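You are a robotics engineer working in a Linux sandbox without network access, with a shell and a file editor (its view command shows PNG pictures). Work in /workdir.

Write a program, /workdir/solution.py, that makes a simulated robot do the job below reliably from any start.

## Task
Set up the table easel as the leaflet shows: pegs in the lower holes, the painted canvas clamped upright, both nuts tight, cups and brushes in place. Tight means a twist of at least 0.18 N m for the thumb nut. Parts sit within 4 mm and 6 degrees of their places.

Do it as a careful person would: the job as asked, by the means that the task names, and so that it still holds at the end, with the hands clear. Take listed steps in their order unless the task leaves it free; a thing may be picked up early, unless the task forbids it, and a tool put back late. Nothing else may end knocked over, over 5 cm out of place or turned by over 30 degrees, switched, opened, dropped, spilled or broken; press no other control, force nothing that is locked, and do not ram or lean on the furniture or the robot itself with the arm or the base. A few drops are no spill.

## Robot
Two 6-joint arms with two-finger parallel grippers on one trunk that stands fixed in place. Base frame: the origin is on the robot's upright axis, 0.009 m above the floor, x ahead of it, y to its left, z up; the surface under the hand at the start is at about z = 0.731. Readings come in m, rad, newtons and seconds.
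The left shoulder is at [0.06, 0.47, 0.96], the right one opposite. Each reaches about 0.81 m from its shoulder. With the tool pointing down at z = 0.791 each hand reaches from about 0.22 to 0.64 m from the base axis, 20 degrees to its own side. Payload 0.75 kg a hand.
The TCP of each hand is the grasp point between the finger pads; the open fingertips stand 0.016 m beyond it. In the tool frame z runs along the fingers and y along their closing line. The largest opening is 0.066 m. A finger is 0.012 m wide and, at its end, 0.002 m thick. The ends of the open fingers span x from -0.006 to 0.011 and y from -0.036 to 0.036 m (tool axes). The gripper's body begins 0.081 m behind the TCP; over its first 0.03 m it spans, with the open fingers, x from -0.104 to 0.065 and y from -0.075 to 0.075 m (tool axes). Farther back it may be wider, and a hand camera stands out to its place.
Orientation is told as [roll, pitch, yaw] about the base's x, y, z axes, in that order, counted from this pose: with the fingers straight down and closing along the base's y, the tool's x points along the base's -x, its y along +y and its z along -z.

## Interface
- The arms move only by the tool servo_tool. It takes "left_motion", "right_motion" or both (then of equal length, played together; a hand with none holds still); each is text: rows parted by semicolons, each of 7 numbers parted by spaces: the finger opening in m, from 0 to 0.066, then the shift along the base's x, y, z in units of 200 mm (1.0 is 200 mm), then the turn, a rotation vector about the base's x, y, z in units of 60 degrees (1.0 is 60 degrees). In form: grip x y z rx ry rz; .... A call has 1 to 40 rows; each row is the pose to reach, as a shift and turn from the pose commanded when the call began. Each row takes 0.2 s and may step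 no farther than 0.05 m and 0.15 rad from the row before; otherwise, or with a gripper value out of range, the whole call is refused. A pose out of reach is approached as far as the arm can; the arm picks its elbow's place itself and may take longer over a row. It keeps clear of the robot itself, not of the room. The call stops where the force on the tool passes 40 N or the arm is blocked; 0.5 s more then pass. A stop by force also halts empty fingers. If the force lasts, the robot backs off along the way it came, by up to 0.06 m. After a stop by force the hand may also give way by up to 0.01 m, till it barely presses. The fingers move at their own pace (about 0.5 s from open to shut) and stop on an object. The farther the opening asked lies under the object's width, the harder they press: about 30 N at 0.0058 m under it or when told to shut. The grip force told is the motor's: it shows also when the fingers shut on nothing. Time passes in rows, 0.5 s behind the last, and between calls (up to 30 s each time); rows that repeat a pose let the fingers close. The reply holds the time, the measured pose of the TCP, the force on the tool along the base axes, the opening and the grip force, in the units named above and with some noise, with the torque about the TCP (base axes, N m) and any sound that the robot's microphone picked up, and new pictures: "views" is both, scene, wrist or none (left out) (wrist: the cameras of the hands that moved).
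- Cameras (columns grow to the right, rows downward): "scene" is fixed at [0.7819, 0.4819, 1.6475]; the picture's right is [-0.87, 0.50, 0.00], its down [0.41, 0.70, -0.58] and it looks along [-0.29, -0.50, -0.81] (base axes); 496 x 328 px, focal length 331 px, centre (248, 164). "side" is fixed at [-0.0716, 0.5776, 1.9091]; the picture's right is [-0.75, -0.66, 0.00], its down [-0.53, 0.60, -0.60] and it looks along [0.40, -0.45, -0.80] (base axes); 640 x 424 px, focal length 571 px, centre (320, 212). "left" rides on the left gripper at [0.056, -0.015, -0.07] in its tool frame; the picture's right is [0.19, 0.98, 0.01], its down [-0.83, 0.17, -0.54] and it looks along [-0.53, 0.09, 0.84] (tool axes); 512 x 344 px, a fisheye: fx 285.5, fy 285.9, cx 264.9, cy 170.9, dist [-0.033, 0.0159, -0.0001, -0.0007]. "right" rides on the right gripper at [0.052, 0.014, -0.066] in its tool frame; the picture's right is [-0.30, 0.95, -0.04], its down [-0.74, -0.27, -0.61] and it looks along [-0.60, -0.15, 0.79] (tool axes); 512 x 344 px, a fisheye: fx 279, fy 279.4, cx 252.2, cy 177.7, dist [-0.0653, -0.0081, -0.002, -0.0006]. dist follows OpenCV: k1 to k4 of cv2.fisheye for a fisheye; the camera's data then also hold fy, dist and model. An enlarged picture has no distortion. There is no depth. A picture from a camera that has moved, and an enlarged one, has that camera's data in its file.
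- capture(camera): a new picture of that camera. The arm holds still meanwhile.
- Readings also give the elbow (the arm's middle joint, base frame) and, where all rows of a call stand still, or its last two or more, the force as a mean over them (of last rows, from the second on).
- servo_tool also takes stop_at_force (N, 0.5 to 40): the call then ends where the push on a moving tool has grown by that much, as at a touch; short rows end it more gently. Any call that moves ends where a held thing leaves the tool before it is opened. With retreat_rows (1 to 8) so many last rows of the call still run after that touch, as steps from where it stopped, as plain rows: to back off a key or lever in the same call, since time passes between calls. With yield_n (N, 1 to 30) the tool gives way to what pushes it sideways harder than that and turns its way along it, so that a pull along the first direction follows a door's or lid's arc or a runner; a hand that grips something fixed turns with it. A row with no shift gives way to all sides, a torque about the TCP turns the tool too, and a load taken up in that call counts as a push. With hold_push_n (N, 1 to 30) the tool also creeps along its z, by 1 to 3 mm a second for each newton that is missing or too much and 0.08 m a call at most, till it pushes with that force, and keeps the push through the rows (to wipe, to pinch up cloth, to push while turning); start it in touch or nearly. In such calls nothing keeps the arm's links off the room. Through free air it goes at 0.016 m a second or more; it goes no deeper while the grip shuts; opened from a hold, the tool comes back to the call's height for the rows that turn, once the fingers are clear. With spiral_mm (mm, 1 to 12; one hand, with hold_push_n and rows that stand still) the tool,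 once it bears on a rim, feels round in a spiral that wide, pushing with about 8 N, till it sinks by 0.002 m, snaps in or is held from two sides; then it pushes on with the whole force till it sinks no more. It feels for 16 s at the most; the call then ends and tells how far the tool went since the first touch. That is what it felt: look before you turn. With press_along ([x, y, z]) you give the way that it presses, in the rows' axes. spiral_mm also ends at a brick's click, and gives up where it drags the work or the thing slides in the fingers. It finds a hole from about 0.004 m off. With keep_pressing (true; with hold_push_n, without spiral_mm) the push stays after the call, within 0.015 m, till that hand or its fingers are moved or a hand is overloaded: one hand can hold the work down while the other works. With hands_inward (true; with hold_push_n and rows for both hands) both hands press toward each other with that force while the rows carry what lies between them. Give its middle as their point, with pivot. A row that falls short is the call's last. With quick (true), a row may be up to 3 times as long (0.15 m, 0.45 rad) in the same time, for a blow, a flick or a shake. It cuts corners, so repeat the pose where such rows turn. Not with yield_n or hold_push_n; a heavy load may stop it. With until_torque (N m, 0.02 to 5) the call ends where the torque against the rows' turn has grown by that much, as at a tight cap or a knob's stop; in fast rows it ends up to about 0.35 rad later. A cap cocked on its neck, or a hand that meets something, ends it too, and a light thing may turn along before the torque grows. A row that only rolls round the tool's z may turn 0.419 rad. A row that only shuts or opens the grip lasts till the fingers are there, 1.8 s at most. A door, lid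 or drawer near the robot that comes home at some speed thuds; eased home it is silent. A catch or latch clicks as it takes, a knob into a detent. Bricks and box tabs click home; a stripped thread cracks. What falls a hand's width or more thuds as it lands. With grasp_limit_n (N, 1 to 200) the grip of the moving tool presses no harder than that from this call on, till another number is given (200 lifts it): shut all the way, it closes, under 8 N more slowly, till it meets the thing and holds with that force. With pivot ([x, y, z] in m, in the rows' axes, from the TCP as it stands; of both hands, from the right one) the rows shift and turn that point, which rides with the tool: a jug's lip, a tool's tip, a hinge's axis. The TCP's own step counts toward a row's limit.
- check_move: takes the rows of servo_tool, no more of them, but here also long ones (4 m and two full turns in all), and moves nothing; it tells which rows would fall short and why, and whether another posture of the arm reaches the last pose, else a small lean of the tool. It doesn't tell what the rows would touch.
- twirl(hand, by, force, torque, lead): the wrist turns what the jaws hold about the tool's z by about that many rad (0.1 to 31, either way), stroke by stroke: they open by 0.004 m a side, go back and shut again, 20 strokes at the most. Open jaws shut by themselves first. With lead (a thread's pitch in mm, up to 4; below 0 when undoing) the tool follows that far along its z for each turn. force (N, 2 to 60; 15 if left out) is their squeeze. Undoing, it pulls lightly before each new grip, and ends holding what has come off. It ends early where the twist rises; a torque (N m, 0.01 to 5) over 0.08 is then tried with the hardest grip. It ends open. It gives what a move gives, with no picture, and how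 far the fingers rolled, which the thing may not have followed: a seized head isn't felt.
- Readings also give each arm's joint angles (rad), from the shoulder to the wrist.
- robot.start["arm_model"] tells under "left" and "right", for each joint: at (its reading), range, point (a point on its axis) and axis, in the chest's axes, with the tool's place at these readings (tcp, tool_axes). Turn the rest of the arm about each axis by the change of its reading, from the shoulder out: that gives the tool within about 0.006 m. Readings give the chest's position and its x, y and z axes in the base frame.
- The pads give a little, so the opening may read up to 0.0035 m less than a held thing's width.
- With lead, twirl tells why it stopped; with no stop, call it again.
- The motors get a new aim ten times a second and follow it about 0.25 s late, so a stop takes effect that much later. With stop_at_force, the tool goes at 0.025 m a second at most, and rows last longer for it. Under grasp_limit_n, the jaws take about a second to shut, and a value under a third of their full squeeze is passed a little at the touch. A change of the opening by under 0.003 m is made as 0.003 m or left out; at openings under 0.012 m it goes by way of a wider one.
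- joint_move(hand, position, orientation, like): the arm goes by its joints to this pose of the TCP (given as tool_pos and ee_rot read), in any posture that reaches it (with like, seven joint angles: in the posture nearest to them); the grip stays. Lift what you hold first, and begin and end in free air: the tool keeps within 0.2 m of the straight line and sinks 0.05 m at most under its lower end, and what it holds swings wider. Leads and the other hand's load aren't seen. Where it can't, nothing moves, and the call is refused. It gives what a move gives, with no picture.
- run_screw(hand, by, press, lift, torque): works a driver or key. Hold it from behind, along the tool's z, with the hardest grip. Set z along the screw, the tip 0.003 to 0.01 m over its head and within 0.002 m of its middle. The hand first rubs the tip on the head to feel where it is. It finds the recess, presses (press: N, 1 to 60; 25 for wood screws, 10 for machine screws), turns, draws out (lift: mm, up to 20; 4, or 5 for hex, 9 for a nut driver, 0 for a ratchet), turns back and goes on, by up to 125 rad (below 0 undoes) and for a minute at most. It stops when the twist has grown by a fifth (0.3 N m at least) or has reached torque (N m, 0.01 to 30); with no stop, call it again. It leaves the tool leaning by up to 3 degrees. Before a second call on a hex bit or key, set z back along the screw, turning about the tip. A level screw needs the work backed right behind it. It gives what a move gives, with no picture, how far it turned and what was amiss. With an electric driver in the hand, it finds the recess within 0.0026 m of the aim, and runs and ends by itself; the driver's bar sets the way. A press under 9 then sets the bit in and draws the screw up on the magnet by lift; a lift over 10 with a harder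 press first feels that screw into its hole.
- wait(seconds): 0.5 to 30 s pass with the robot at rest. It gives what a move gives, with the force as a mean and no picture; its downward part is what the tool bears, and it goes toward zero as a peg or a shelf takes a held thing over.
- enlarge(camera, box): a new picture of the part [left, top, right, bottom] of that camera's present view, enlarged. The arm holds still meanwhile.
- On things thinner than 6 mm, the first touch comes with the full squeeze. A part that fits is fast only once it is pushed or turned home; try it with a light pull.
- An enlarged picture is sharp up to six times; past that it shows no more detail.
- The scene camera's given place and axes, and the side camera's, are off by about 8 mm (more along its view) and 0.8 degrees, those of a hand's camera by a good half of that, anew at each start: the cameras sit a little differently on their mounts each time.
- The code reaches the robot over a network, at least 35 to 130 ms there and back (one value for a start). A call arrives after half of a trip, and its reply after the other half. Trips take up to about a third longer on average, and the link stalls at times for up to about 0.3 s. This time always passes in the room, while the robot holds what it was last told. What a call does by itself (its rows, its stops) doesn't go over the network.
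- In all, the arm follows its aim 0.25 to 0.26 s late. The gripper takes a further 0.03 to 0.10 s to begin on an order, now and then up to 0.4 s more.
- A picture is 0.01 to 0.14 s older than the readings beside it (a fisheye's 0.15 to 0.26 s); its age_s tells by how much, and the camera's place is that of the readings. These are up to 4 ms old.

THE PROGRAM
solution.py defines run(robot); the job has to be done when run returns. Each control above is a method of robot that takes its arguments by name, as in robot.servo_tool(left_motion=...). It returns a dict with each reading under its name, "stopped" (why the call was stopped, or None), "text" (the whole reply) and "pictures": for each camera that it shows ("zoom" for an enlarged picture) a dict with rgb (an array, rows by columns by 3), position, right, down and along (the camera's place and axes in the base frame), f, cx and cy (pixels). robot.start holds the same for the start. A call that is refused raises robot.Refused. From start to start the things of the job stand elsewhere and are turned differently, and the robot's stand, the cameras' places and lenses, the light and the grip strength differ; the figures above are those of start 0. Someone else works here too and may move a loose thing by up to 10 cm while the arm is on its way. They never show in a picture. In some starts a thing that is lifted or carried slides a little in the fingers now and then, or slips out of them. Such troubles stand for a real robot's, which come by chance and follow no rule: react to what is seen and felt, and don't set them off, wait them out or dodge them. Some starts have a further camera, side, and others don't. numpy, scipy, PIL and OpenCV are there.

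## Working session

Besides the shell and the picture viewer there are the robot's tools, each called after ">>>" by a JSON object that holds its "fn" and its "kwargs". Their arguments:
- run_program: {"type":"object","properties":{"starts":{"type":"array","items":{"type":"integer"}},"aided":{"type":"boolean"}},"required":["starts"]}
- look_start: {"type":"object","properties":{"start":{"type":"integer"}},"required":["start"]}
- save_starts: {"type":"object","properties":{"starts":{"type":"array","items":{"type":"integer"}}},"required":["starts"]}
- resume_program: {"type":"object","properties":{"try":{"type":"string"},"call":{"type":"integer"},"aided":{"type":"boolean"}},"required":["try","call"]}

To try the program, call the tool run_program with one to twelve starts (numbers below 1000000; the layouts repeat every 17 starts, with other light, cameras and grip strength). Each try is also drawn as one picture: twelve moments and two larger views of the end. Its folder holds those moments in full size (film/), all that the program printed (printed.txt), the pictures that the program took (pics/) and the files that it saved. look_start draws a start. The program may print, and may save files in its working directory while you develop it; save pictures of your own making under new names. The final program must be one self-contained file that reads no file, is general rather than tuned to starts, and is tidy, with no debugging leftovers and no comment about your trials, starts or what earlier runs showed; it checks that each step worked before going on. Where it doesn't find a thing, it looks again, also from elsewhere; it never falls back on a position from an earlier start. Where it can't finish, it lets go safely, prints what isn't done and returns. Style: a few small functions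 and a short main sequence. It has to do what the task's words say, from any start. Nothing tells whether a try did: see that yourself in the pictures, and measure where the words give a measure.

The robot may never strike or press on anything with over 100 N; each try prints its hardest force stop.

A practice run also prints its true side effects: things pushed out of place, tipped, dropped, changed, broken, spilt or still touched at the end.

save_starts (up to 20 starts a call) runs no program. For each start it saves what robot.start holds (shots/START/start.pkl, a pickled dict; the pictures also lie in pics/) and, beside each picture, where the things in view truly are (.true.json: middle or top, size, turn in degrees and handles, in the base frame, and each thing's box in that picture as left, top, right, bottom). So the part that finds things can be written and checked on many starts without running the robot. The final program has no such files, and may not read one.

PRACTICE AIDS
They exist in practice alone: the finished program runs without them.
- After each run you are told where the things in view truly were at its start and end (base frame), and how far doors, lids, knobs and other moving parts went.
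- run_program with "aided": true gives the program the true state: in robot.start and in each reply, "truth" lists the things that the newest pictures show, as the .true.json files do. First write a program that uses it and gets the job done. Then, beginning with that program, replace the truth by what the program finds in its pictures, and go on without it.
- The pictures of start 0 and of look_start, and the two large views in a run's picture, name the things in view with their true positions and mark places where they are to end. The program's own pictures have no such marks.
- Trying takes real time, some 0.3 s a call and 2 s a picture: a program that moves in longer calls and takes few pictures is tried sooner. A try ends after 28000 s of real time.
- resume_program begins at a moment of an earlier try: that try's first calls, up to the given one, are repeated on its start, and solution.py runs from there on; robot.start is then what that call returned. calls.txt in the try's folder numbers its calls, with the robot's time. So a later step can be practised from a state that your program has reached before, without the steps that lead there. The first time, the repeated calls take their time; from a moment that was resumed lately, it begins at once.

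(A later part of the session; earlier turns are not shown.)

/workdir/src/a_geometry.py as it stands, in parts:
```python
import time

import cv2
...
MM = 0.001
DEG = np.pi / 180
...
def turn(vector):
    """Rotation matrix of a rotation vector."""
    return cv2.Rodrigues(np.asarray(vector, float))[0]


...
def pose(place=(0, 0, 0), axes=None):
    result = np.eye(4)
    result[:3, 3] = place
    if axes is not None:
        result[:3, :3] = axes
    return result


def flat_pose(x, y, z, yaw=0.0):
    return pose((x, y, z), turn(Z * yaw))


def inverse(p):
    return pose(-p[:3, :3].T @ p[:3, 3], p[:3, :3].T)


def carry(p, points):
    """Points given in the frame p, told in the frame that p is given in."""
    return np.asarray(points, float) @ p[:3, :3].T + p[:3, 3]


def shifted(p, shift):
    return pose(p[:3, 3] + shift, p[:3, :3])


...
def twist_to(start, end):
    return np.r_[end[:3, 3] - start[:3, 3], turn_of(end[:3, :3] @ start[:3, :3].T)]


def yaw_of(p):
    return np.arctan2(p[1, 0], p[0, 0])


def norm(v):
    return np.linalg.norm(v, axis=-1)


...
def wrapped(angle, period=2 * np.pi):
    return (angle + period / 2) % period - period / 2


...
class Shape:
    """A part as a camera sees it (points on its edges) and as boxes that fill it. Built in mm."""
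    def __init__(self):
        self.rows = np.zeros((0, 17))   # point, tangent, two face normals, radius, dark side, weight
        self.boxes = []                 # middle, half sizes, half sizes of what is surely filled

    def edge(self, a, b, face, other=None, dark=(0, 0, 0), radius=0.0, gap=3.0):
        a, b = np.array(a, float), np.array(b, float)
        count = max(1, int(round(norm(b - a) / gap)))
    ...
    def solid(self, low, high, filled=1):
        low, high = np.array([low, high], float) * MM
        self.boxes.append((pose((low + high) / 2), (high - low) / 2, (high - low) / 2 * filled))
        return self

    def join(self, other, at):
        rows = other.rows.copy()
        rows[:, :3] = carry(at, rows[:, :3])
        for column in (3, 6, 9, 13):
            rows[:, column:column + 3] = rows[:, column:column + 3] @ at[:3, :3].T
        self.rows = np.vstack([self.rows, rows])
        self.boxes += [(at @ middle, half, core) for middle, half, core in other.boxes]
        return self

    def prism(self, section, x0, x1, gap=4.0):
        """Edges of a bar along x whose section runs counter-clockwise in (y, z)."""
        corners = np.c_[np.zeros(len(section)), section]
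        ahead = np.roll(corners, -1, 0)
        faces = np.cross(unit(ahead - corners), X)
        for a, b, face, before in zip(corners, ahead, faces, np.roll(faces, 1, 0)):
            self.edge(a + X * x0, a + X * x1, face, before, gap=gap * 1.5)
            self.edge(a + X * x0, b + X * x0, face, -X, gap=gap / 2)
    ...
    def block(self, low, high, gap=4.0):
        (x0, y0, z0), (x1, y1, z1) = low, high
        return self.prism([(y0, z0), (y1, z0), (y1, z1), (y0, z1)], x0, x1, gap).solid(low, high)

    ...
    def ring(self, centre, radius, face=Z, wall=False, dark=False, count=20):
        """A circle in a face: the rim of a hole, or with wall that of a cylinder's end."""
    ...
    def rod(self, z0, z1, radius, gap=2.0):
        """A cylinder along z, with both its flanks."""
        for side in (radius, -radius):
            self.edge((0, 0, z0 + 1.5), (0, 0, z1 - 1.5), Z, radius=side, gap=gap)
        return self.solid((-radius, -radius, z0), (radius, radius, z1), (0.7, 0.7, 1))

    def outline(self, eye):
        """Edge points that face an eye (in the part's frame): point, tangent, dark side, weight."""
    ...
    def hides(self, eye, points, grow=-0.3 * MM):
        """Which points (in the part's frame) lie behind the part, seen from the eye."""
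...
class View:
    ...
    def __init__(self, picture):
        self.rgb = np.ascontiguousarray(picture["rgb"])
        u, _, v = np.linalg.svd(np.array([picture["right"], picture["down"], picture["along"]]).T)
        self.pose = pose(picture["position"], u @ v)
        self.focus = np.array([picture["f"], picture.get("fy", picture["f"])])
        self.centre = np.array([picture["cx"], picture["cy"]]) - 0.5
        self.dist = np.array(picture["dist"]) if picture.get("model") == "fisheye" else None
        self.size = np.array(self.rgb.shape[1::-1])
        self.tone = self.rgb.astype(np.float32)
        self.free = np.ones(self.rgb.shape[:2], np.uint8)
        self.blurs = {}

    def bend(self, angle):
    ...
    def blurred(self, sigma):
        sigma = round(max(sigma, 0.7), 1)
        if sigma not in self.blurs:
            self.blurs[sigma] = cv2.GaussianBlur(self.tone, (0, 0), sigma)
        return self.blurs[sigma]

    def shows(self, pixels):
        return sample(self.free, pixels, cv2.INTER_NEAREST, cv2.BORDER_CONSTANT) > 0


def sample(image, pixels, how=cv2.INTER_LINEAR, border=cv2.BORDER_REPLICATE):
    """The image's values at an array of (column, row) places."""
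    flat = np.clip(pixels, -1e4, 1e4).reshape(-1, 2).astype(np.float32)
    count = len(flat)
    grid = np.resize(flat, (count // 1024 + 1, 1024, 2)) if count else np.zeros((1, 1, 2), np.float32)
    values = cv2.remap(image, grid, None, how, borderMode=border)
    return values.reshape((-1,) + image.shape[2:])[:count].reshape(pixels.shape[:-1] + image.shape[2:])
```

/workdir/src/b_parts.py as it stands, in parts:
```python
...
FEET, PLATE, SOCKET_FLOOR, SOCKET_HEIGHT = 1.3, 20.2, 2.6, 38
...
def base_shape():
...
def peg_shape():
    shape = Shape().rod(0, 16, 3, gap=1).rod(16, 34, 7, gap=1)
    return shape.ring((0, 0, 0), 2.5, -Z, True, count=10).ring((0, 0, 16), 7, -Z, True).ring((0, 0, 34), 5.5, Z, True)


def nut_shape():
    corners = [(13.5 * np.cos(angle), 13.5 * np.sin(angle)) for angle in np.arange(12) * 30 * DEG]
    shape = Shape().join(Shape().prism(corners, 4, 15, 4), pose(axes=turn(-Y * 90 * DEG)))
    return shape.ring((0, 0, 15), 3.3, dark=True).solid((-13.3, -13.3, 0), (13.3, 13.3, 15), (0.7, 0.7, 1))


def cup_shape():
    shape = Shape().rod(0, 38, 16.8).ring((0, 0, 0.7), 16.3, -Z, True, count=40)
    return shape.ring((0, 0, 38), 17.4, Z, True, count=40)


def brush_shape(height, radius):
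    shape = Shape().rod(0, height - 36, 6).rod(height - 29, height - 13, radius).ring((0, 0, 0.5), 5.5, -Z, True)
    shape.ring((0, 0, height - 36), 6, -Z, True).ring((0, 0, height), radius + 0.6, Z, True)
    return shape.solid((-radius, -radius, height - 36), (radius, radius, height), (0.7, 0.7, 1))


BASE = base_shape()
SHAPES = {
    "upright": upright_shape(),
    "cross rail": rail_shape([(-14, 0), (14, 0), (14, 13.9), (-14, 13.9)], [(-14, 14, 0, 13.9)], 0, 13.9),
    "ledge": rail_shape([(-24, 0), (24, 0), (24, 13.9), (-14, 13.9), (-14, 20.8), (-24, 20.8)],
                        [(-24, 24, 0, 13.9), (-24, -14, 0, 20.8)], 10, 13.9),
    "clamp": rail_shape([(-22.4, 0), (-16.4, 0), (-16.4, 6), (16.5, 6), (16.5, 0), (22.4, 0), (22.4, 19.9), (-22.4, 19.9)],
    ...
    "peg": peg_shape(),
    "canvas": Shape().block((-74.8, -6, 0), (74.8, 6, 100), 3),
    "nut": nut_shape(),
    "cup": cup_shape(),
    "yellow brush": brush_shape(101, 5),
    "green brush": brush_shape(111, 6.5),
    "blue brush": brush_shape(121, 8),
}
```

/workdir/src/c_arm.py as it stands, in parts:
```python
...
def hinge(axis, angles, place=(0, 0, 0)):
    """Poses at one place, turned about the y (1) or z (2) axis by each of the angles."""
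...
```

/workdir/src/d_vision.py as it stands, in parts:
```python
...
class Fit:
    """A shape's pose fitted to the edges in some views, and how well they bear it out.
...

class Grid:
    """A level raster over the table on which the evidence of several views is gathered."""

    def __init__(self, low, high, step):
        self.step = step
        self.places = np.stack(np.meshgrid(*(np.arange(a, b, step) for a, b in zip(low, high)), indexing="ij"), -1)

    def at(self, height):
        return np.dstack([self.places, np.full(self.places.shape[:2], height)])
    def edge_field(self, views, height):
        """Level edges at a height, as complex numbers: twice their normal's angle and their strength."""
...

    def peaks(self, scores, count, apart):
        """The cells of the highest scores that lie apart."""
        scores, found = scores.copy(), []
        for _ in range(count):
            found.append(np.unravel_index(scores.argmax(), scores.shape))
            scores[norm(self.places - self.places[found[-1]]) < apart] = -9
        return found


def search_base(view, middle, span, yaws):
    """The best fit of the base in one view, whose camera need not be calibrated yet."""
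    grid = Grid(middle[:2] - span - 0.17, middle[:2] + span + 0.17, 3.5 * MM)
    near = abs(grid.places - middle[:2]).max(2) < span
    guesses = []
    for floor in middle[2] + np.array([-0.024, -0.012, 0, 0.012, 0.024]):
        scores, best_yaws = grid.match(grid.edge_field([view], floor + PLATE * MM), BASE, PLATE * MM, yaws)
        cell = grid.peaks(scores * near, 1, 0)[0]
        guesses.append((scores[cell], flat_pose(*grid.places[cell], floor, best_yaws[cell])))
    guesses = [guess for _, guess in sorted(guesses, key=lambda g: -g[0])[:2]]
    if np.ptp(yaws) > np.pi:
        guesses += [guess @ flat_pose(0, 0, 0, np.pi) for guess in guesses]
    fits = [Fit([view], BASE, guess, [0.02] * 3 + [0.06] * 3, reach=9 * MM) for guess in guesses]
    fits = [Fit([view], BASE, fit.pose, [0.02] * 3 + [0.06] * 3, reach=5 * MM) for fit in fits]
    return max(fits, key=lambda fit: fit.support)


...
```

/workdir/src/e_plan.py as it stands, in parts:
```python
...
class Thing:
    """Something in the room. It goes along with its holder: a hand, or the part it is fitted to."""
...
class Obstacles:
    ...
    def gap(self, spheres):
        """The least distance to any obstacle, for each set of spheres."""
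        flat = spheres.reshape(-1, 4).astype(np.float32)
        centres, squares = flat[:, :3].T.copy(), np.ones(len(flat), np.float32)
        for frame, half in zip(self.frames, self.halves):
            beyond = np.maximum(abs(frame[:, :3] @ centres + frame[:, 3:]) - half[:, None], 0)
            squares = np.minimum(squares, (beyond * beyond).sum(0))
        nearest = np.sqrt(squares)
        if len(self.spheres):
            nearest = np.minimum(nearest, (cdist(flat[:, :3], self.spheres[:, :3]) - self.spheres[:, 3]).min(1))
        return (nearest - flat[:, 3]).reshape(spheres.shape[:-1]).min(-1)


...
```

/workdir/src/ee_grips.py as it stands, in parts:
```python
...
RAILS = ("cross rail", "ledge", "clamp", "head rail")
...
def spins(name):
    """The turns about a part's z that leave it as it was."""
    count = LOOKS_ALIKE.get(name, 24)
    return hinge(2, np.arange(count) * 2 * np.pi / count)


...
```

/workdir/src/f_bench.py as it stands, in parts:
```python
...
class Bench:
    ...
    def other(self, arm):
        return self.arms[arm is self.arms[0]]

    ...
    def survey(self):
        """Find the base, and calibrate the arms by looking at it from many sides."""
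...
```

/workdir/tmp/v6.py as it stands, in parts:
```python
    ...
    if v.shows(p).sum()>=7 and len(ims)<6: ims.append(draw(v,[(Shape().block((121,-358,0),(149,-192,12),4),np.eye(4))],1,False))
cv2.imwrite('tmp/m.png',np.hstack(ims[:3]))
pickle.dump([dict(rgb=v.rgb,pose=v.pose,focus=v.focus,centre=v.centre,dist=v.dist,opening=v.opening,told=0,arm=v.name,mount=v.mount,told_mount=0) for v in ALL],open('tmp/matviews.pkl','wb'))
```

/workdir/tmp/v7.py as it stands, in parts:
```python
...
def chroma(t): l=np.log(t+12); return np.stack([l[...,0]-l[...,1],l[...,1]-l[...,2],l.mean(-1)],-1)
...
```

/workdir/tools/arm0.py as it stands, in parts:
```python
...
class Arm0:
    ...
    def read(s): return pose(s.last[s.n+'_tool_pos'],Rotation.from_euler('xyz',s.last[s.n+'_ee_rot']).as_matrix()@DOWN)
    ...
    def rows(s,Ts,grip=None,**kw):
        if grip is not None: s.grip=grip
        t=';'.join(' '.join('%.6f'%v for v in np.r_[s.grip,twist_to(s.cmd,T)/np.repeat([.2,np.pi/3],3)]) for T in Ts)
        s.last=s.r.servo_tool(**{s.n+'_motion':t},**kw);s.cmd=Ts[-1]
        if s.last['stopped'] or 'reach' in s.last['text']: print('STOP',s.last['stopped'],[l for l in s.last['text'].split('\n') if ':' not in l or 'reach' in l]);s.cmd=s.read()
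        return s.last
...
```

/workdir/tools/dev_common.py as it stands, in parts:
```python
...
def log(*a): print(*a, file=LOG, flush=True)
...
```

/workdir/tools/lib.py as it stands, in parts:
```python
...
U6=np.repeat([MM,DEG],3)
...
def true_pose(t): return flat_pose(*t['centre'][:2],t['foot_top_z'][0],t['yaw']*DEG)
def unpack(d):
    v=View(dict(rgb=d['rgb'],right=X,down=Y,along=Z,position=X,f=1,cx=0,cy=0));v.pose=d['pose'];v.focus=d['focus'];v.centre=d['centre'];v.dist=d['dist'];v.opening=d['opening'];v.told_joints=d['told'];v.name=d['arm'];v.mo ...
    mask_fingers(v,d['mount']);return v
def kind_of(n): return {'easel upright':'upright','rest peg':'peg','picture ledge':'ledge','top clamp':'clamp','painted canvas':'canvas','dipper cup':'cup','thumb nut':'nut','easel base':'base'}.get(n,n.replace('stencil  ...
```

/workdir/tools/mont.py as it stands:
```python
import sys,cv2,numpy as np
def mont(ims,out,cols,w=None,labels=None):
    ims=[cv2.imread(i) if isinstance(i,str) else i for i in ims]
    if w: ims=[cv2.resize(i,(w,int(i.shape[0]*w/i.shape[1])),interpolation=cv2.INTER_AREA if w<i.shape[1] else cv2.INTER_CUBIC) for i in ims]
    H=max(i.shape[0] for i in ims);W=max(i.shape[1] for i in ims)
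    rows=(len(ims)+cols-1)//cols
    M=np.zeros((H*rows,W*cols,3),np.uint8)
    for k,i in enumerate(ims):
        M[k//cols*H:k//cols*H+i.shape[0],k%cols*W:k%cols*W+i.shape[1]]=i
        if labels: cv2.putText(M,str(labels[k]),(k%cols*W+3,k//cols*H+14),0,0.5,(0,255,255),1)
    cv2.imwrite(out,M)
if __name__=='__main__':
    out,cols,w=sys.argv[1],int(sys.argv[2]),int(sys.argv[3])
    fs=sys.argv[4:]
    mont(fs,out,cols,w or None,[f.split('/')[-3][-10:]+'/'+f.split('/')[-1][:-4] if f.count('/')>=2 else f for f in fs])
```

```bash
cd /workdir && python - <<'E'
p='src/d_vision.py'; s=open(p).read()
i=s.index('class Grid:'); j=s.index('    def peaks(')
s=s[:i]+'''def chroma(tones):
    """Colours apart from their brightness: how much redder than green, and how much greener than blue."""
    return -np.diff(np.log(tones + 12))


def likeness(colour, tint):
    """From 0 to 1: how far colours depart from the mat's in the way that the tint does."""
    along, across = colour @ tint, colour @ (tint[1], -tint[0])
    return np.clip((along - abs(across)) / np.dot(tint, tint), 0, 1)


class Grid:
    """A level raster over the table on which the evidence of several views is gathered."""

    def __init__(self, views, low, high, step):
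        self.views, self.step, self.levels = views, step, {}
        self.places = np.stack(np.meshgrid(*(np.arange(a, b, step) for a, b in zip(low, high)), indexing="ij"), -1)

    def evidence(self, height):
        """At a height: level edges (as complex numbers at twice their normal's angle), plumb edges and colour."""
        if height not in self.levels:
            points = np.insert(self.places, 2, height, 2)
            total = np.zeros(points.shape[:2] + (6,), np.float32)
            for view in self.views:
                cells = 8 * np.argwhere(view.shows(view.pixels(points[::8, ::8])))
                if len(cells):
                    area = tuple(slice(max(a - 8, 0), b + 8) for a, b in zip(cells.min(0), cells.max(0)))
                    total[area] += self.from_above(view, points[area])
            self.levels[height] = total[..., :5] / (total[..., 5:] + 0.3)
        return self.levels[height]

    def from_above(self, view, points):
        pixels, sight = view.pixels(points), points - view.pose[:3, 3]
        shown = cv2.erode(view.shows(pixels).astype(np.uint8), np.ones((3, 3)))
        scale = view.focus[0] / np.median(norm(sight))
        flat = cv2.GaussianBlur(sample(view.blurred(0.5 * self.step * scale), pixels), (0, 0), 0.7)
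        slope = (cv2.Sobel(flat, -1, 0, 1) + 1j * cv2.Sobel(flat, -1, 1, 0)) / (8 * flat.mean(2, keepdims=True) + 100)
        square = (slope ** 2).sum(2)
        edge = square / (abs(square) + 0.05 ** 2)
        plumb = -(edge * np.exp(-2j * np.arctan2(sight[..., 1], sight[..., 0]))).real
        return np.dstack([edge.real, edge.imag, plumb, chroma(flat) - view.cast, shown]) * shown[..., None]

    def agreement(self, fields, spots, weights):
        """For each place the weighted sum of some fields over spots (complex numbers) round it."""
        half = int(abs(spots).max() / self.step) + 2
        cells = tuple(np.round([spots.real / self.step, spots.imag / self.step]).astype(int) + half)
        kernels = np.zeros((2 * half + 1, 2 * half + 1, len(fields)), np.float32)
        np.add.at(kernels, cells, np.transpose(weights))
        return sum(cv2.filter2D(field, -1, kernels[..., k], borderType=0) for k, field in enumerate(fields))

    def match(self, shape, floor, yaws):
        """For each place how well the shape's edges agree with the evidence if it stands there, and at which yaw."""
        point, tangent = shape.outline(Z * 9)[:2]
        level = (abs(tangent[:, 2]) < 0.3) & ~shape.hides(Z * 9, point)
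        heights = np.round(point[:, 2] / 0.007) * 0.007
        plumb = shape.rows[(abs(shape.rows[:, 5]) > 0.99) & (shape.rows[:, 2] > 0.03) & (shape.rows[:, 12] == 0)]
        terms = []
        for height, count in zip(*np.unique(heights[level], return_counts=True)):
            if count > 0.15 * level.sum() + 0.2 * len(plumb):
                here = level & (heights == height)
                terms.append((cv2.split(self.evidence(floor + height))[:2], point[here] @ (1, 1j, 0), tangent[here] @ (-1j, 1, 0)))
        if len(plumb):
            field = np.mean([self.evidence(floor + height)[..., 2] for height in np.arange(0.021, plumb[:, 2].max(), 0.028)], 0)
            terms.append(([field], plumb[:, :3] @ (1, 1j, 0), np.zeros(len(plumb))))
        best, best_yaw = np.zeros((2,) + self.places.shape[:2])
        for yaw in yaws:
            score = 0
            for fields, spots, normal in terms:
                turned = (normal * np.exp(1j * yaw)) ** 2 + (normal == 0)
                score = score + self.agreement(fields, spots * np.exp(1j * yaw), [turned.real, turned.imag][:len(fields)])
            best, best_yaw = np.maximum(best, score), np.where(score > best, yaw, best_yaw)
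        return best / sum(len(spots) for _, spots, _ in terms), best_yaw

'''+s[j:]
s=s.replace('''    grid = Grid(middle[:2] - span - 0.17, middle[:2] + span + 0.17, 3.5 * MM)''','''    grid = Grid([view], middle[:2] - span - 0.17, middle[:2] + span + 0.17, 3.5 * MM)''')
s=s.replace("grid.match(grid.edge_field([view], floor + PLATE * MM), BASE, PLATE * MM, yaws)","grid.match(BASE, floor, yaws)")
open(p,'w').write(s)
p='src/a_geometry.py'; s=open(p).read()
s=s.replace('''        self.tone = self.rgb.astype(np.float32)
''','').replace('''        self.blurs = {}
''','''        self.cast = np.zeros(2)         # the mat's colour in this picture
''').replace('''        sigma = round(max(sigma, 0.7), 1)
        if sigma not in self.blurs:
            self.blurs[sigma] = cv2.GaussianBlur(self.tone, (0, 0), sigma)
        return self.blurs[sigma]
''','''        return blur(self, round(3 * np.log2(max(sigma / 0.7, 1))))
''').replace('''def sample(image''','''@functools.lru_cache(24)
def blur(view, grade):
    return cv2.GaussianBlur(np.float32(view.rgb), (0, 0), 0.7 * 2 ** (grade / 3))


def sample(image''').replace("import time\n","import functools\nimport time\n")
open(p,'w').write(s)
p='src/e_plan.py'; s=open(p).read()
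s=s.replace('''        flat = spheres.reshape(-1, 4).astype(np.float32)
''','''        if spheres.size > 200000 and len(spheres) > 1:
            return np.concatenate([self.gap(some) for some in np.array_split(spheres, 2)])
        flat = spheres.reshape(-1, 4).astype(np.float32)
''')
open(p,'w').write(s)
p='src/b_parts.py'; s=open(p).read()
s=s.replace('''BASE = base_shape()
''','''def mat_shape():
    """The project board with the holders that are fixed on it: x away from the robot, z up from its face."""
    shape = Shape().block((-170, -400, -6), (170, 400, 0), 8)
    for x, ys, depth, width in ((125, (100, -40), 30, 34), (35, (-210, -275, -340), 28, 28),
                                (-135, (-200, -255), 22, 22), (135, (-275,), 28, 166)):
        for y in ys:
            shape.block((x - depth / 2, y - width / 2, 0), (x + depth / 2, y + width / 2, 12), 10)
    return shape


BASE, MAT = base_shape(), mat_shape()
''')
s+='''

def spots(radius, *heights):
    return np.array([(radius * np.cos(angle), radius * np.sin(angle), z) for angle in np.arange(6) * 60 * DEG for z in heights]) * MM


# How a part's colour departs from the mat's, and the spots of it that have this colour.
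TINTS = {
    "peg": ((0.55, -0.05), spots(3, 21, 28)),
    "nut": ((0.08, 0.45), spots(8, 14)),
    "cup": ((-0.15, -0.23), spots(9, 35)),
    "canvas": ((-0.12, -0.17), spots(50, 98) * (1, 0, 1)),
    "yellow brush": ((0.14, 0.55), spots(1, 21, 35, 49)),
    "green brush": ((-0.5, 0.25), spots(1, 21, 49, 70)),
    "blue brush": ((-0.36, -0.52), spots(1, 21, 49, 77)),
}
'''
open(p,'w').write(s)
E
cat > src/g_search.py <<'E'


# ---------------------------------------------------------------- finding the parts

def find_mat(views, floor):
    grid = Grid(views, (0.1, -0.7), (0.85, 0.7), 4 * MM)
    scores, yaws = grid.match(MAT, floor, np.arange(-15, 15, 0.5) * DEG)
    cell = grid.peaks(scores, 1, 0)[0]
    return Fit(views, MAT, flat_pose(*grid.places[cell], floor, yaws[cell]), ON_TABLE)


def balance(view, mat):
    """Take the mat's colour in a view as its measure for colours, or keep the camera's last one."""
    pixels = view.pixels(carry(mat.pose, np.mgrid[-0.16:0.17:0.008, -0.39:0.4:0.008, 0:1].reshape(3, -1).T))
    pixels = pixels[view.shows(pixels)]
    if len(pixels) > 150:
        view.arm.casts.append(np.median(chroma(sample(view.blurred(1), pixels)), 0))
    view.cast = np.median(view.arm.casts or [view.cast], 0)


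def colouring(views, name, at):
    """From 0 to 1: whether the views show the part's colour where it would be."""
    if name not in TINTS:
        return 1
    tint, points = TINTS[name]
    seen = []
    for view in views:
        pixels = view.pixels(carry(at, points))
        seen += list(likeness(chroma(sample(view.blurred(1), pixels[view.shows(pixels)])) - view.cast, tint))
    return min(1.4 * sum(seen) / (len(seen) + 1), 1)


def candidates(grid, floor, name, lie, covers):
    """Likely poses of a part that lies on the table in a certain way, each with a score."""
    shape = SHAPES[name]
    period = 360 / len(spins(name)) if lie[2, 2] ** 2 > 0.9 else 360
    scores, yaws = grid.match(Shape().join(shape, lie), floor, np.arange(0, period, 3 if name in RAILS + ("canvas",) else 15) * DEG)
    if name in TINTS:
        tint, points = TINTS[name]
        heights = np.unique(np.round(carry(lie, points)[:, 2] / 0.007) * 0.007)
        colour = np.mean([grid.evidence(floor + height)[..., 3:] for height in heights], 0)
        scores = scores + likeness(cv2.GaussianBlur(colour, (0, 0), 0.5 + points[:, 1].max() / grid.step), tint)
    found = []
    for cell in grid.peaks(scores, 5, 0.02):
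        guess = flat_pose(*grid.places[cell], floor, yaws[cell]) @ lie
        shown = [view.shows(view.pixels(carry(guess, shape.rows[::5, :3]))).mean() for view in grid.views]
        views = [grid.views[k] for k in np.argsort(shown)[-4:]]
        guesses = [guess, guess @ flat_pose(0, 0, 0, np.pi)] if name in ("ledge", "clamp") else [guess]
        tilt = 0.25 if name in ("nut", "cup") else 0.03
        for guess in guesses:
            fit = Fit(views, shape, guess, [0.005, 0.005, 0.003, tilt, tilt, 0.1], pose(guess[:3, 3]), covers, 7 * MM, 0.5 * MM)
            found.append((fit.support * fit.count / (fit.count + 10) * colouring(views, name, fit.pose), name, fit.pose, scores[cell], fit.support))
    return found
E
cat > tmp/d1.py <<'E'
exec(open('/workdir/tools/lib.py').read())
ON_TABLE=[.005,.005,1e-5,1e-5,1e-5,.03]
class A:
    def __init__(s): s.casts=[]
for d in sys.argv[1:]:
    S=pickle.load(open(f'{d}/survey.pkl','rb')); V=[unpack(v) for v in S['views']]; Wv=[unpack(v[0]) for v in S['sight']]; fl=S['base'][2,3]-FEET*MM
    t=time.time(); f=find_mat(Wv,fl); t1=time.time()-t; f2=find_mat(V,fl); print(d,'mat',round(f.support,2),f.count,twist_to(f.pose,f2.pose)/U6,round(t1,1))
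    mat=Thing('mat',MAT,f2.pose); arms=dict(left=A(),right=A())
    for v in V*2: v.arm=arms[v.name]; balance(v,mat)
    tr=S['truth']; W=shifted(S['base'],-Z*FEET*MM)@inverse(true_pose(tr[0]))
    c=mat.pose[:2,3]; g=Grid(V,c-(.24,.56),c+(.3,.52),.002)
    for name in SHAPES:
        t=time.time(); C=candidates(g,fl,name,np.eye(4),[(MAT,mat.pose),(BASE,S['base'])]); T=[W@true_pose(t) for t in tr if kind_of(t['name'])==name]; o=[]
        for sc,_,at,pr,su in C:
            e=min([(norm(at[:2,3]-x[:2,3])/MM,abs(wrapped(yaw_of(at)-yaw_of(x),2*np.pi/len(spins(name))/(1+(name=='canvas'))))/DEG) for x in T])
            o.append(f"{'*' if e[0]<9 and e[1]<9 else ''}{sc:.2f}({pr:.1f})")
        print('  ',name.ljust(12),' '.join(o),round(time.time()-t,1))
E
python tmp/d1.py runs/036_start21 runs/036_start29 runs/036_start32
```

```text
runs/036_start21 mat 0.77 4850 [0.54 0.67 0.   0.   0.   0.06] 1.1
   upright      0.34(0.5) 0.51(0.5) 0.34(0.5) 0.39(0.5) 0.34(0.5) 1.3
   cross rail   *0.84(0.7) 0.84(0.7) 0.64(0.5) 0.37(0.4) 0.40(0.3) 1.5
   ledge        *0.89(0.7) 0.38(0.7) 0.54(0.6) 0.43(0.6) 0.74(0.6) 0.46(0.6) 0.61(0.5) 0.44(0.5) 0.65(0.4) 0.36(0.4) 3.8
   clamp        *0.97(0.7) 0.74(0.7) 0.73(0.5) 0.43(0.5) 0.46(0.4) 0.45(0.4) 0.53(0.4) 0.50(0.4) 0.34(0.4) 0.27(0.4) 2.3
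   head rail    *0.85(0.7) 0.41(0.4) 0.45(0.4) 0.00(0.3) 0.49(0.3) 1.0
   peg          *0.86(1.7) *0.85(1.5) 0.00(0.7) 0.13(0.6) 0.04(0.6) 0.6
   canvas       0.15(1.4) 0.28(1.4) 0.20(1.4) 0.27(1.4) *0.81(1.4) 2.6
   nut          *0.79(1.5) 0.82(1.5) 0.07(0.8) 0.18(0.8) 0.06(0.7) 0.3
   cup          *0.72(1.7) *0.59(1.6) 0.24(1.0) 0.31(1.0) 0.31(0.9) 0.3
   yellow brush *0.85(1.5) 0.25(1.0) 0.00(0.7) 0.01(0.7) 0.06(0.7) 0.2
   green brush  *0.61(1.3) 0.04(0.8) 0.00(0.7) 0.00(0.7) 0.00(0.7) 0.6
   blue brush   *0.89(1.5) 0.00(0.7) 0.19(0.7) 0.00(0.7) 0.00(0.7) 0.4
runs/036_start29 mat 0.69 3865 [ 0.48 -0.25  0.   -0.   -0.   -0.15] 1.0
   upright      *0.87(0.7) 0.58(0.6) 0.48(0.5) 0.37(0.5) 0.39(0.5) 1.4
   cross rail   *0.94(0.8) 0.86(0.6) 0.61(0.5) 0.55(0.4) 0.48(0.4) 1.6
   ledge        *0.89(0.7) 0.37(0.7) 0.65(0.6) 0.32(0.6) 0.56(0.6) 0.36(0.6) 0.52(0.5) 0.45(0.5) 0.53(0.4) 0.32(0.4) 3.9
   clamp        *0.95(0.7) 0.70(0.7) 0.68(0.5) 0.44(0.5) 0.57(0.5) 0.45(0.5) 0.53(0.3) 0.53(0.3) 0.44(0.3) 0.41(0.3) 2.2
   head rail    *0.86(0.6) 0.53(0.5) 0.47(0.4) 0.39(0.4) 0.41(0.4) 1.0
   peg          *0.77(1.2) *0.70(1.0) 0.12(0.6) 0.00(0.5) 0.00(0.5) 0.6
   canvas       *0.89(1.4) 0.02(1.4) 0.30(1.3) 0.12(1.3) 0.04(1.3) 2.5
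   nut          *0.43(1.2) 0.16(0.7) 0.05(0.7) 0.08(0.7) 0.14(0.7) 0.2
   cup          *0.70(1.5) *0.65(1.4) 0.23(1.1) 0.43(1.0) 0.39(1.0) 0.2
   yellow brush *0.89(1.7) 0.27(1.0) 0.15(1.0) 0.09(0.9) 0.16(0.9) 0.3
   green brush  *0.41(0.8) 0.00(0.7) 0.00(0.6) 0.00(0.6) 0.00(0.6) 0.6
   blue brush   *0.79(1.4) 0.11(0.8) 0.20(0.7) 0.04(0.7) 0.00(0.7) 0.4
runs/036_start32 mat 0.67 4536 [ 0.39  0.36  0.    0.   -0.   -0.07] 1.1
   upright      0.39(0.7) 0.30(0.7) 0.58(0.6) 0.34(0.6) 0.50(0.6) 1.4
   cross rail   *0.92(0.7) 0.87(0.7) 0.59(0.5) 0.26(0.4) 0.26(0.3) 1.5
   ledge        *0.95(0.7) 0.33(0.7) 0.56(0.6) 0.41(0.6) 0.62(0.5) 0.33(0.5) 0.66(0.5) 0.36(0.5) 0.58(0.5) 0.32(0.5) 4.0
   clamp        *0.94(0.7) 0.70(0.7) 0.63(0.4) 0.34(0.4) 0.34(0.3) 0.39(0.3) 0.00(0.3) 0.00(0.3) 0.47(0.3) 0.37(0.3) 2.2
   head rail    *0.89(0.7) 0.47(0.4) 0.43(0.4) 0.28(0.3) 0.00(0.3) 1.0
   peg          *0.80(1.2) *0.84(1.1) 0.00(0.6) 0.00(0.6) 0.00(0.6) 0.6
   canvas       0.00(1.4) 0.00(1.3) 0.03(1.1) 0.09(1.1) 0.24(1.1) 2.5
   nut          0.74(1.4) *0.44(1.0) 0.00(0.9) 0.00(0.9) 0.00(0.8) 0.2
   cup          *0.44(1.1) *0.46(1.0) 0.21(0.8) 0.22(0.7) 0.19(0.7) 0.2
   yellow brush *0.81(1.6) 0.34(1.2) 0.38(1.1) 0.24(1.0) 0.20(0.9) 0.2
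   green brush  *0.79(1.3) 0.00(0.7) 0.03(0.7) 0.00(0.7) 0.01(0.7) 0.6
   blue brush   *0.77(1.2) 0.06(0.8) 0.00(0.7) 0.00(0.7) 0.00(0.6) 0.4
```

```bash
cd /workdir && python - <<'E'
p='src/g_search.py'; s=open(p).read()
s=s.replace("scores = scores + likeness(cv2.GaussianBlur(colour, (0, 0), 0.5 + points[:, 1].max() / grid.step), tint)","scores = (scores + 0.1) * likeness(cv2.GaussianBlur(colour, (0, 0), 0.5 + points[:, 1].max() / grid.step), tint)")
s=s.replace("grid.peaks(scores, 5, 0.02)","grid.peaks(scores * grid.free, 5, 0.02)")
s=s.replace("shown = [view.shows(view.pixels(carry(guess, shape.rows[::5, :3]))).mean() for view in grid.views]","""points = carry(guess, shape.rows[::5, :3])
        shown = [view.shows(view.pixels(points)).mean() * view.focus[0] / norm(points[0] - view.pose[:3, 3]) for view in grid.views]""")
open(p,'w').write(s)
p='tmp/d1.py'; s=open(p).read()
s=s.replace("    for v in V*2:","    V=V+Wv\n    for v in V*2:").replace("    for name in SHAPES:","    L=carry(inverse(mat.pose),np.insert(g.places,2,fl,2)); g.free=(L[...,0]>-.2)&~((L[...,0]>.19)&(abs(L[...,1]-.02)<.2))\n    for name in os.environ['N'].split(','):")
open(p,'w').write(s)
E
N="upright,canvas,nut,cup,green brush" python tmp/d1.py runs/036_start{21,29,32,24,25,28}
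```

```text
runs/036_start21 mat 0.77 4850 [0.54 0.67 0.   0.   0.   0.06] 1.1
   upright      *0.81(0.6) *0.69(0.5) 0.31(0.4) 0.33(0.4) 0.48(0.4) 3.5
   canvas       *0.82(0.6) 0.10(0.5) 0.04(0.4) 0.10(0.4) 0.24(0.4) 2.9
   nut          0.83(0.6) *0.79(0.3) 0.20(0.3) 0.18(0.2) 0.06(0.1) 0.9
   cup          *0.62(0.7) *0.59(0.6) 0.48(0.2) 0.36(0.2) 0.24(0.1) 0.8
   green brush  *0.71(0.8) 0.01(0.1) 0.01(0.0) 0.07(0.0) 0.03(0.0) 1.2
runs/036_start29 mat 0.69 3865 [ 0.48 -0.25  0.   -0.   -0.   -0.15] 1.0
   upright      *0.86(0.8) *0.78(0.8) 0.39(0.6) 0.44(0.5) 0.43(0.5) 3.2
   canvas       *0.89(0.6) 0.41(0.5) 0.10(0.5) 0.37(0.5) 0.30(0.4) 2.7
   nut          *0.78(0.5) 0.23(0.3) 0.21(0.1) 0.11(0.1) 0.00(0.1) 0.8
   cup          *0.66(0.7) *0.66(0.6) 0.41(0.2) 0.33(0.2) 0.41(0.2) 0.7
   green brush  *0.49(0.4) 0.03(0.1) 0.09(0.1) 0.02(0.0) 0.01(0.0) 1.1
runs/036_start32 mat 0.67 4536 [ 0.39  0.36  0.    0.   -0.   -0.07] 1.0
   upright      *0.87(0.8) *0.82(0.7) 0.35(0.5) 0.38(0.5) 0.32(0.5) 3.6
   canvas       0.03(0.5) 0.02(0.5) 0.03(0.4) 0.03(0.3) 0.01(0.3) 2.8
   nut          0.84(0.5) *0.80(0.3) 0.20(0.2) 0.00(0.2) 0.00(0.2) 0.8
   cup          *0.52(0.4) *0.49(0.3) 0.21(0.2) 0.22(0.1) 0.21(0.1) 0.8
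   green brush  *0.75(0.7) 0.12(0.1) 0.02(0.1) 0.07(0.1) 0.02(0.1) 1.2
runs/036_start24 mat 0.8 3348 [-0.02  0.16 -0.    0.    0.   -0.07] 1.0
   upright      *0.87(0.8) *0.81(0.7) 0.25(0.5) 0.43(0.5) 0.41(0.5) 3.2
   canvas       *0.85(0.6) 0.42(0.5) 0.37(0.4) 0.34(0.4) 0.21(0.4) 2.8
   nut          0.86(0.8) *0.82(0.5) 0.00(0.2) 0.00(0.2) 0.00(0.2) 0.8
   cup          *0.78(0.9) *0.46(0.7) 0.33(0.3) 0.33(0.3) 0.25(0.3) 0.8
   green brush  *0.85(0.6) 0.26(0.1) 0.10(0.0) 0.08(0.0) 0.00(0.0) 1.0
runs/036_start25 mat 0.75 3451 [ 0.23 -0.49  0.   -0.   -0.   -0.12] 1.0
   upright      0.49(0.8) *0.84(0.7) 0.36(0.5) 0.40(0.5) 0.31(0.5) 3.2
   canvas       0.02(0.4) 0.02(0.4) 0.07(0.4) 0.02(0.4) 0.05(0.4) 2.8
   nut          *0.80(0.8) 0.79(0.8) 0.32(0.2) 0.32(0.2) 0.16(0.2) 0.8
   cup          *0.55(0.5) *0.59(0.5) 0.33(0.1) 0.18(0.1) 0.20(0.1) 0.8
   green brush  *0.83(0.8) 0.02(0.1) 0.03(0.1) 0.13(0.1) 0.04(0.1) 1.0
runs/036_start28 mat 0.74 4505 [ 0.59 -0.26  0.   -0.   -0.   -0.07] 1.0
   upright      *0.81(0.7) *0.69(0.6) 0.33(0.5) 0.39(0.5) 0.43(0.5) 3.5
   canvas       *0.90(0.7) 0.28(0.5) 0.29(0.5) 0.06(0.4) 0.52(0.4) 2.8
   nut          0.51(0.3) *0.84(0.3) 0.05(0.1) 0.00(0.1) 0.00(0.1) 0.8
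   cup          *0.61(0.8) *0.62(0.6) 0.46(0.3) 0.40(0.3) 0.39(0.2) 0.8
   green brush  *0.61(0.6) 0.06(0.1) 0.00(0.0) 0.03(0.0) 0.17(0.0) 1.1
```

```bash
cd /workdir && cat > tmp/d2.py <<'E'
s=open('tmp/d1.py').read(); s=s[:s.index("    for name in os")]
exec(s+'''
    sc,yw=g.match(SHAPES['canvas'],fl,np.arange(0,180,3)*DEG); ev=g.evidence(fl+.098); li=likeness(ev[...,3:],TINTS['canvas'][0])
    OUT=globals().setdefault('OUT',[]); OUT.append(np.hstack([sc[::-1,::-1]*300,li[::-1,::-1]*255,norm(ev[::-1,::-1,:2])*255]))
''')
cv2.imwrite('tmp/m.png',np.vstack(OUT).clip(0,255).astype(np.uint8))
E
python tmp/d2.py runs/036_start{32,25}
```

```text
runs/036_start32 mat 0.67 4536 [ 0.39  0.36  0.    0.   -0.   -0.07] 1.1
runs/036_start25 mat 0.75 3451 [ 0.23 -0.49  0.   -0.   -0.   -0.12] 1.0
```

View /workdir/tmp/m.png

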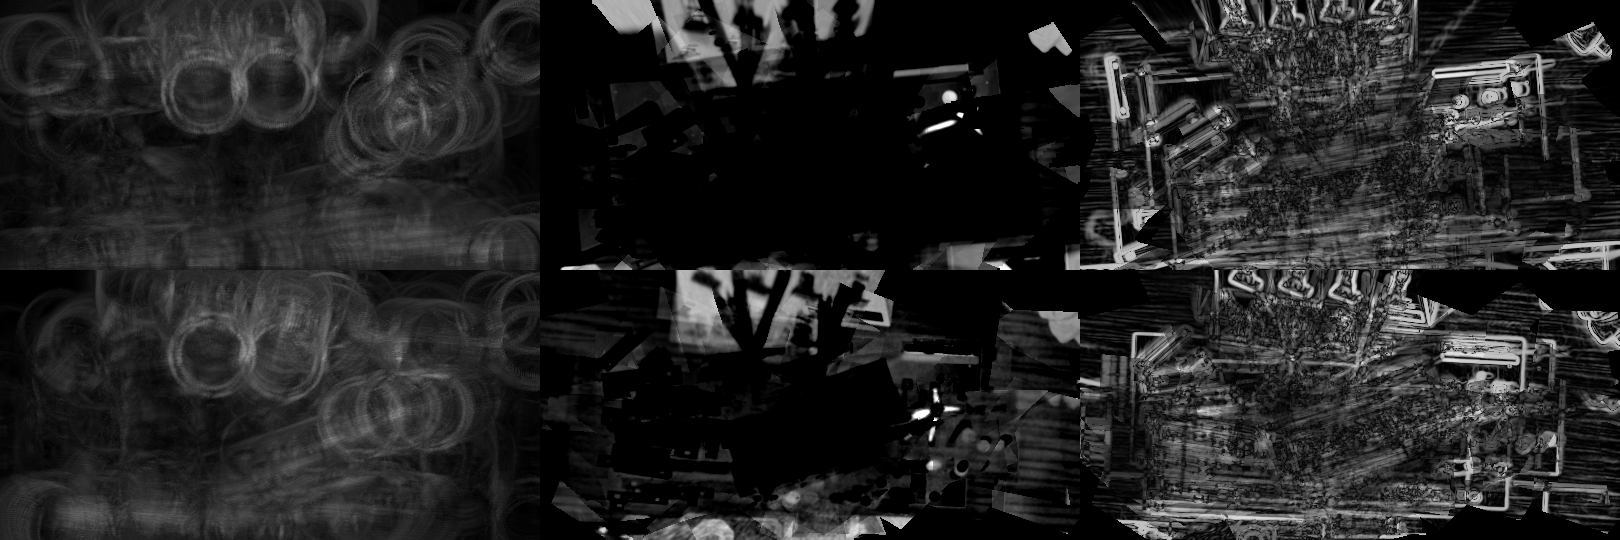

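```bash
cd /workdir && python - <<'E'
p='src/d_vision.py'; s=open(p).read()
i=s.index('    def agreement('); j=s.index('    def peaks(')
s=s[:i]+'''    def mean_round(self, terms, yaw):
        """For each place the mean of some fields over spots round it. A term is (field, spots, weights)."""
        total = 0
        for field, spots, weights in terms:
            cells = np.round(spots[:, :2] @ turn(-Z * yaw)[:2, :2] / self.step).astype(int)
            kernel = np.zeros(2 * abs(cells).max(0) + 1, np.float32)
            np.add.at(kernel, tuple((cells + abs(cells).max(0)).T), weights(yaw))
            total = total + cv2.filter2D(np.float32(field), -1, kernel, borderType=cv2.BORDER_CONSTANT)
        return total / sum(len(spots) for _, spots, _ in terms)

    def edge_terms(self, shape, floor):
        point, tangent = shape.outline(Z * 9)[:2]
        level = (abs(tangent[:, 2]) < 0.3) & ~shape.hides(Z * 9, point)
        plumb = shape.rows[abs(shape.rows[:, 5]) > 0.99, :3]
        if len(plumb) > 4 * level.sum():
            field = np.mean([self.evidence(floor + height)[..., 2] for height in np.unique(storey(plumb))[3::4]], 0)
            return [(field, plumb, lambda yaw: 1)]
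        terms = []
        for height in np.unique(storey(point[level])):
            here = level & (storey(point) == height)
            angle = np.arctan2(tangent[here, 1], tangent[here, 0])
            if here.sum() > 0.15 * level.sum():
                terms += [(self.evidence(floor + height)[..., k], point[here], lambda yaw, a=angle, f=wave: -2 * f(2 * (a + yaw)))
                          for k, wave in enumerate((np.cos, np.sin))]
        return terms

    def match(self, shape, floor, yaws):
        """For each place how well the evidence bears out that the shape stands there, and at which yaw."""
        edges, spots = self.edge_terms(shape, floor), shape.spots
        colours = [(likeness(self.evidence(floor + height)[..., 3:], shape.tint), spots[storey(spots) == height], lambda yaw: 1)
                   for height in np.unique(storey(spots))]
        best, best_yaw = np.zeros((2,) + self.places.shape[:2])
        for yaw in yaws:
            score = (self.mean_round(edges, yaw) + 0.1) * (self.mean_round(colours, yaw) if colours else 1)
            best, best_yaw = np.maximum(best, score), np.where(score > best, yaw, best_yaw)
        return best, best_yaw

'''+s[j:]
s=s.replace('''class Grid:''','''def storey(points):
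    return np.round(points[:, 2] / 0.007) * 0.007


class Grid:''')
s=s.replace("level edges (as complex numbers at twice their normal's angle), plumb edges and colour","level edges (cosine and sine of twice their normal's angle), plumb edges and colour")
open(p,'w').write(s)

p='src/a_geometry.py'; s=open(p).read()
s=s.replace('''half sizes of what is surely filled
''','''half sizes of what is surely filled
        self.spots = np.zeros((0, 3))   # where it has a telling colour
        self.tint = None                # how that colour departs from the mat's
''')
s=s.replace('''for middle, half, core in other.boxes]
        return self
''','''for middle, half, core in other.boxes]
        self.spots, self.tint = carry(at, other.spots), other.tint
        return self

    def coloured(self, tint, radii, *heights):
        angles = np.arange(6) * 60 * DEG
        self.spots = np.array([(*np.multiply(radii, (np.cos(a), np.sin(a))), z) for a in angles for z in heights]) * MM
        self.tint = tint
        return self
''')
open(p,'w').write(s)

p='src/b_parts.py'; s=open(p).read()
s=s[:s.index('\n\ndef spots(')]
s=s.replace("Shape().rod(0, 16, 3, gap=1).rod(16, 34, 7, gap=1)","Shape().rod(0, 16, 3, gap=1).rod(16, 34, 7, gap=1).coloured((0.55, -0.05), 3, 21, 28)")
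s=s.replace("    return shape.ring((0, 0, 15), 3.3, dark=True).solid","    shape.coloured((0.08, 0.45), 8, 14)\n    return shape.ring((0, 0, 15), 3.3, dark=True).solid")
s=s.replace("shape.ring((0, 0, 38), 17.4, Z, True, count=40)","shape.ring((0, 0, 38), 17.4, Z, True, count=40).coloured((-0.15, -0.23), 9, 35)")
s=s.replace("def brush_shape(height, radius):","def brush_shape(height, radius, tint):").replace("    return shape.solid((-radius, -radius, height - 36)","    shape.coloured(tint, 1, *range(21, height - 36, 14))\n    return shape.solid((-radius, -radius, height - 36)")
s=s.replace("brush_shape(101, 5)","brush_shape(101, 5, (0.14, 0.55))").replace("brush_shape(111, 6.5)","brush_shape(111, 6.5, (-0.5, 0.25))").replace("brush_shape(121, 8)","brush_shape(121, 8, (-0.36, -0.52))")
s=s.replace("(74.8, 6, 100), 3),","(74.8, 6, 100), 3).coloured((-0.12, -0.17), (60, 0), 98),")
open(p,'w').write(s)

p='src/g_search.py'; s=open(p).read()
i=s.index("def colouring")
s=s[:i]+'''def colouring(views, shape, at):
    """From 0 to 1: whether the views show a shape's colour where it would be."""
    if shape.tint is None:
        return 1
    seen = []
    for view in views:
        pixels = view.pixels(carry(at, shape.spots))
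        seen += list(likeness(chroma(sample(view.blurred(1), pixels[view.shows(pixels)])) - view.cast, shape.tint))
    return min(1.5 * sum(seen) / (len(seen) + 1), 1)


def candidates(grid, floor, name, lie, covers):
    """Likely poses of a part that lies on the table in a certain way, each with a score."""
    shape = SHAPES[name]
    period = 360 / len(spins(name)) if lie[2, 2] ** 2 > 0.9 else 360
    lying = Shape().join(shape, lie)
    scores, yaws = grid.match(lying, floor, np.arange(0, period, min(15, 0.3 / norm(lying.rows[:, :2]).max())) * DEG)
    tilt = 0.25 if name in ("nut", "cup") else 0.03
    found = []
    for cell in grid.peaks(scores * grid.free, 5, 0.02):
        at = flat_pose(*grid.places[cell], floor, yaws[cell])
        points = carry(at, lying.rows[::5, :3])
        shown = [view.shows(view.pixels(points)).mean() * view.focus[0] / norm(points[0] - view.pose[:3, 3]) for view in grid.views]
        views = [grid.views[k] for k in np.argsort(shown)[-4:]]
        for spin in {"ledge": (0, 180), "clamp": (0, 180), "upright": (0, 90)}.get(name, (0,)):
            fit = Fit(views, shape, at @ hinge(2, spin * DEG) @ lie, [0.005, 0.005, 0.003, tilt, tilt, 0.1], at, covers, 7 * MM, 0.5 * MM)
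            found.append((fit.support * fit.count / (fit.count + 10) * colouring(views, shape, fit.pose), name, fit.pose, scores[cell], fit.support))
    return found
'''
open(p,'w').write(s)
E
N="upright,canvas,nut,cup,green brush,yellow brush,peg" python tmp/d1.py runs/036_start{29,32,24,25,28}
```

```text
runs/036_start29 mat 0.69 3865 [ 0.48 -0.25  0.   -0.   -0.   -0.15] 1.0
   upright      *0.78(0.8) 0.46(0.8) *0.86(0.8) 0.37(0.8) 0.51(0.6) 0.35(0.6) 0.42(0.6) 0.45(0.6) 0.34(0.6) 0.48(0.6) 4.4
   canvas       *0.89(0.8) 0.49(0.6) 0.43(0.5) 0.38(0.5) 0.36(0.4) 2.5
   nut          *0.78(0.5) 0.25(0.3) 0.22(0.1) 0.12(0.1) 0.22(0.1) 0.8
   cup          *0.66(0.7) *0.66(0.6) 0.41(0.2) 0.31(0.2) 0.35(0.2) 0.7
   green brush  *0.60(0.6) 0.08(0.2) 0.05(0.1) 0.02(0.1) 0.05(0.1) 1.2
   yellow brush *0.90(0.5) 0.08(0.2) 0.09(0.1) 0.13(0.1) 0.14(0.1) 0.3
   peg          *0.83(0.3) *0.79(0.3) 0.08(0.0) 0.05(0.0) 0.06(0.0) 0.8
runs/036_start32 mat 0.67 4536 [ 0.39  0.36  0.    0.   -0.   -0.07] 1.0
   upright      *0.87(0.8) 0.36(0.8) *0.82(0.7) 0.60(0.7) 0.38(0.6) 0.47(0.6) 0.37(0.6) 0.33(0.6) 0.45(0.5) 0.37(0.5) 4.7
   canvas       *0.66(0.4) 0.23(0.2) 0.19(0.2) 0.16(0.2) 0.24(0.2) 2.6
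   nut          0.84(0.7) *0.80(0.4) 0.21(0.2) 0.00(0.2) 0.15(0.2) 0.9
   cup          *0.52(0.6) *0.52(0.4) 0.22(0.2) 0.24(0.1) 0.20(0.1) 0.9
   green brush  *0.65(0.6) 0.12(0.3) 0.07(0.1) 0.11(0.1) 0.22(0.1) 1.3
   yellow brush *0.65(0.3) 0.22(0.2) 0.17(0.2) 0.19(0.2) 0.30(0.1) 0.3
   peg          *0.89(0.7) *0.85(0.5) 0.00(0.0) 0.00(0.0) 0.00(0.0) 0.9
runs/036_start24 mat 0.8 3348 [-0.02  0.16 -0.    0.    0.   -0.07] 0.9
   upright      *0.87(0.8) 0.48(0.8) *0.81(0.7) 0.41(0.7) 0.25(0.6) 0.23(0.6) 0.42(0.6) 0.30(0.6) 0.21(0.5) 0.22(0.5) 4.1
   canvas       *0.84(0.8) 0.31(0.5) 0.36(0.5) 0.33(0.5) 0.25(0.3) 2.6
   nut          0.86(0.8) *0.84(0.7) 0.00(0.2) 0.00(0.2) 0.00(0.2) 0.8
   cup          *0.78(0.9) *0.48(0.7) 0.33(0.3) 0.25(0.3) 0.33(0.3) 0.7
   green brush  *0.87(0.6) 0.24(0.4) 0.14(0.2) 0.22(0.1) 0.07(0.1) 1.2
   yellow brush *0.72(0.4) 0.31(0.2) 0.28(0.1) 0.34(0.1) 0.26(0.1) 0.3
   peg          *0.84(0.7) *0.50(0.3) 0.11(0.0) 0.01(0.0) 0.00(0.0) 0.8
runs/036_start25 mat 0.75 3451 [ 0.23 -0.49  0.   -0.   -0.   -0.12] 0.9
   upright      0.43(0.8) 0.32(0.8) *0.84(0.8) 0.44(0.8) 0.36(0.6) 0.36(0.6) 0.45(0.6) 0.44(0.6) 0.48(0.5) 0.35(0.5) 4.4
   canvas       *0.59(0.3) 0.29(0.2) 0.18(0.2) 0.21(0.2) 0.23(0.2) 2.7
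   nut          *0.80(0.9) 0.79(0.8) 0.33(0.3) 0.35(0.3) 0.18(0.2) 0.8
   cup          *0.55(0.6) *0.61(0.6) 0.35(0.2) 0.19(0.1) 0.22(0.1) 0.8
   green brush  *0.84(0.7) 0.20(0.3) 0.03(0.2) 0.13(0.1) 0.08(0.1) 1.2
   yellow brush *0.83(0.4) 0.59(0.4) 0.47(0.3) 0.19(0.2) 0.24(0.1) 0.3
   peg          *0.77(0.7) *0.81(0.3) 0.00(0.0) 0.08(0.0) 0.01(0.0) 0.8
runs/036_start28 mat 0.74 4505 [ 0.59 -0.26  0.   -0.   -0.   -0.07] 1.0
   upright      *0.81(0.7) 0.56(0.7) 0.50(0.6) 0.46(0.6) 0.33(0.6) 0.35(0.6) 0.51(0.6) 0.39(0.6) 0.45(0.6) 0.38(0.6) 4.6
   canvas       *0.91(0.8) 0.49(0.6) 0.44(0.6) 0.45(0.5) 0.35(0.5) 2.7
   nut          *0.84(0.5) 0.55(0.4) 0.00(0.1) 0.05(0.1) 0.00(0.1) 0.9
   cup          *0.61(0.9) *0.62(0.7) 0.49(0.3) 0.40(0.3) 0.41(0.2) 0.8
   green brush  *0.87(0.6) 0.06(0.2) 0.02(0.1) 0.16(0.0) 0.03(0.0) 1.3
   yellow brush *0.74(0.6) 0.22(0.1) 0.22(0.1) 0.24(0.1) 0.16(0.1) 0.3
   peg          *0.85(0.7) *0.84(0.3) 0.05(0.1) 0.14(0.0) 0.05(0.0) 0.9
```

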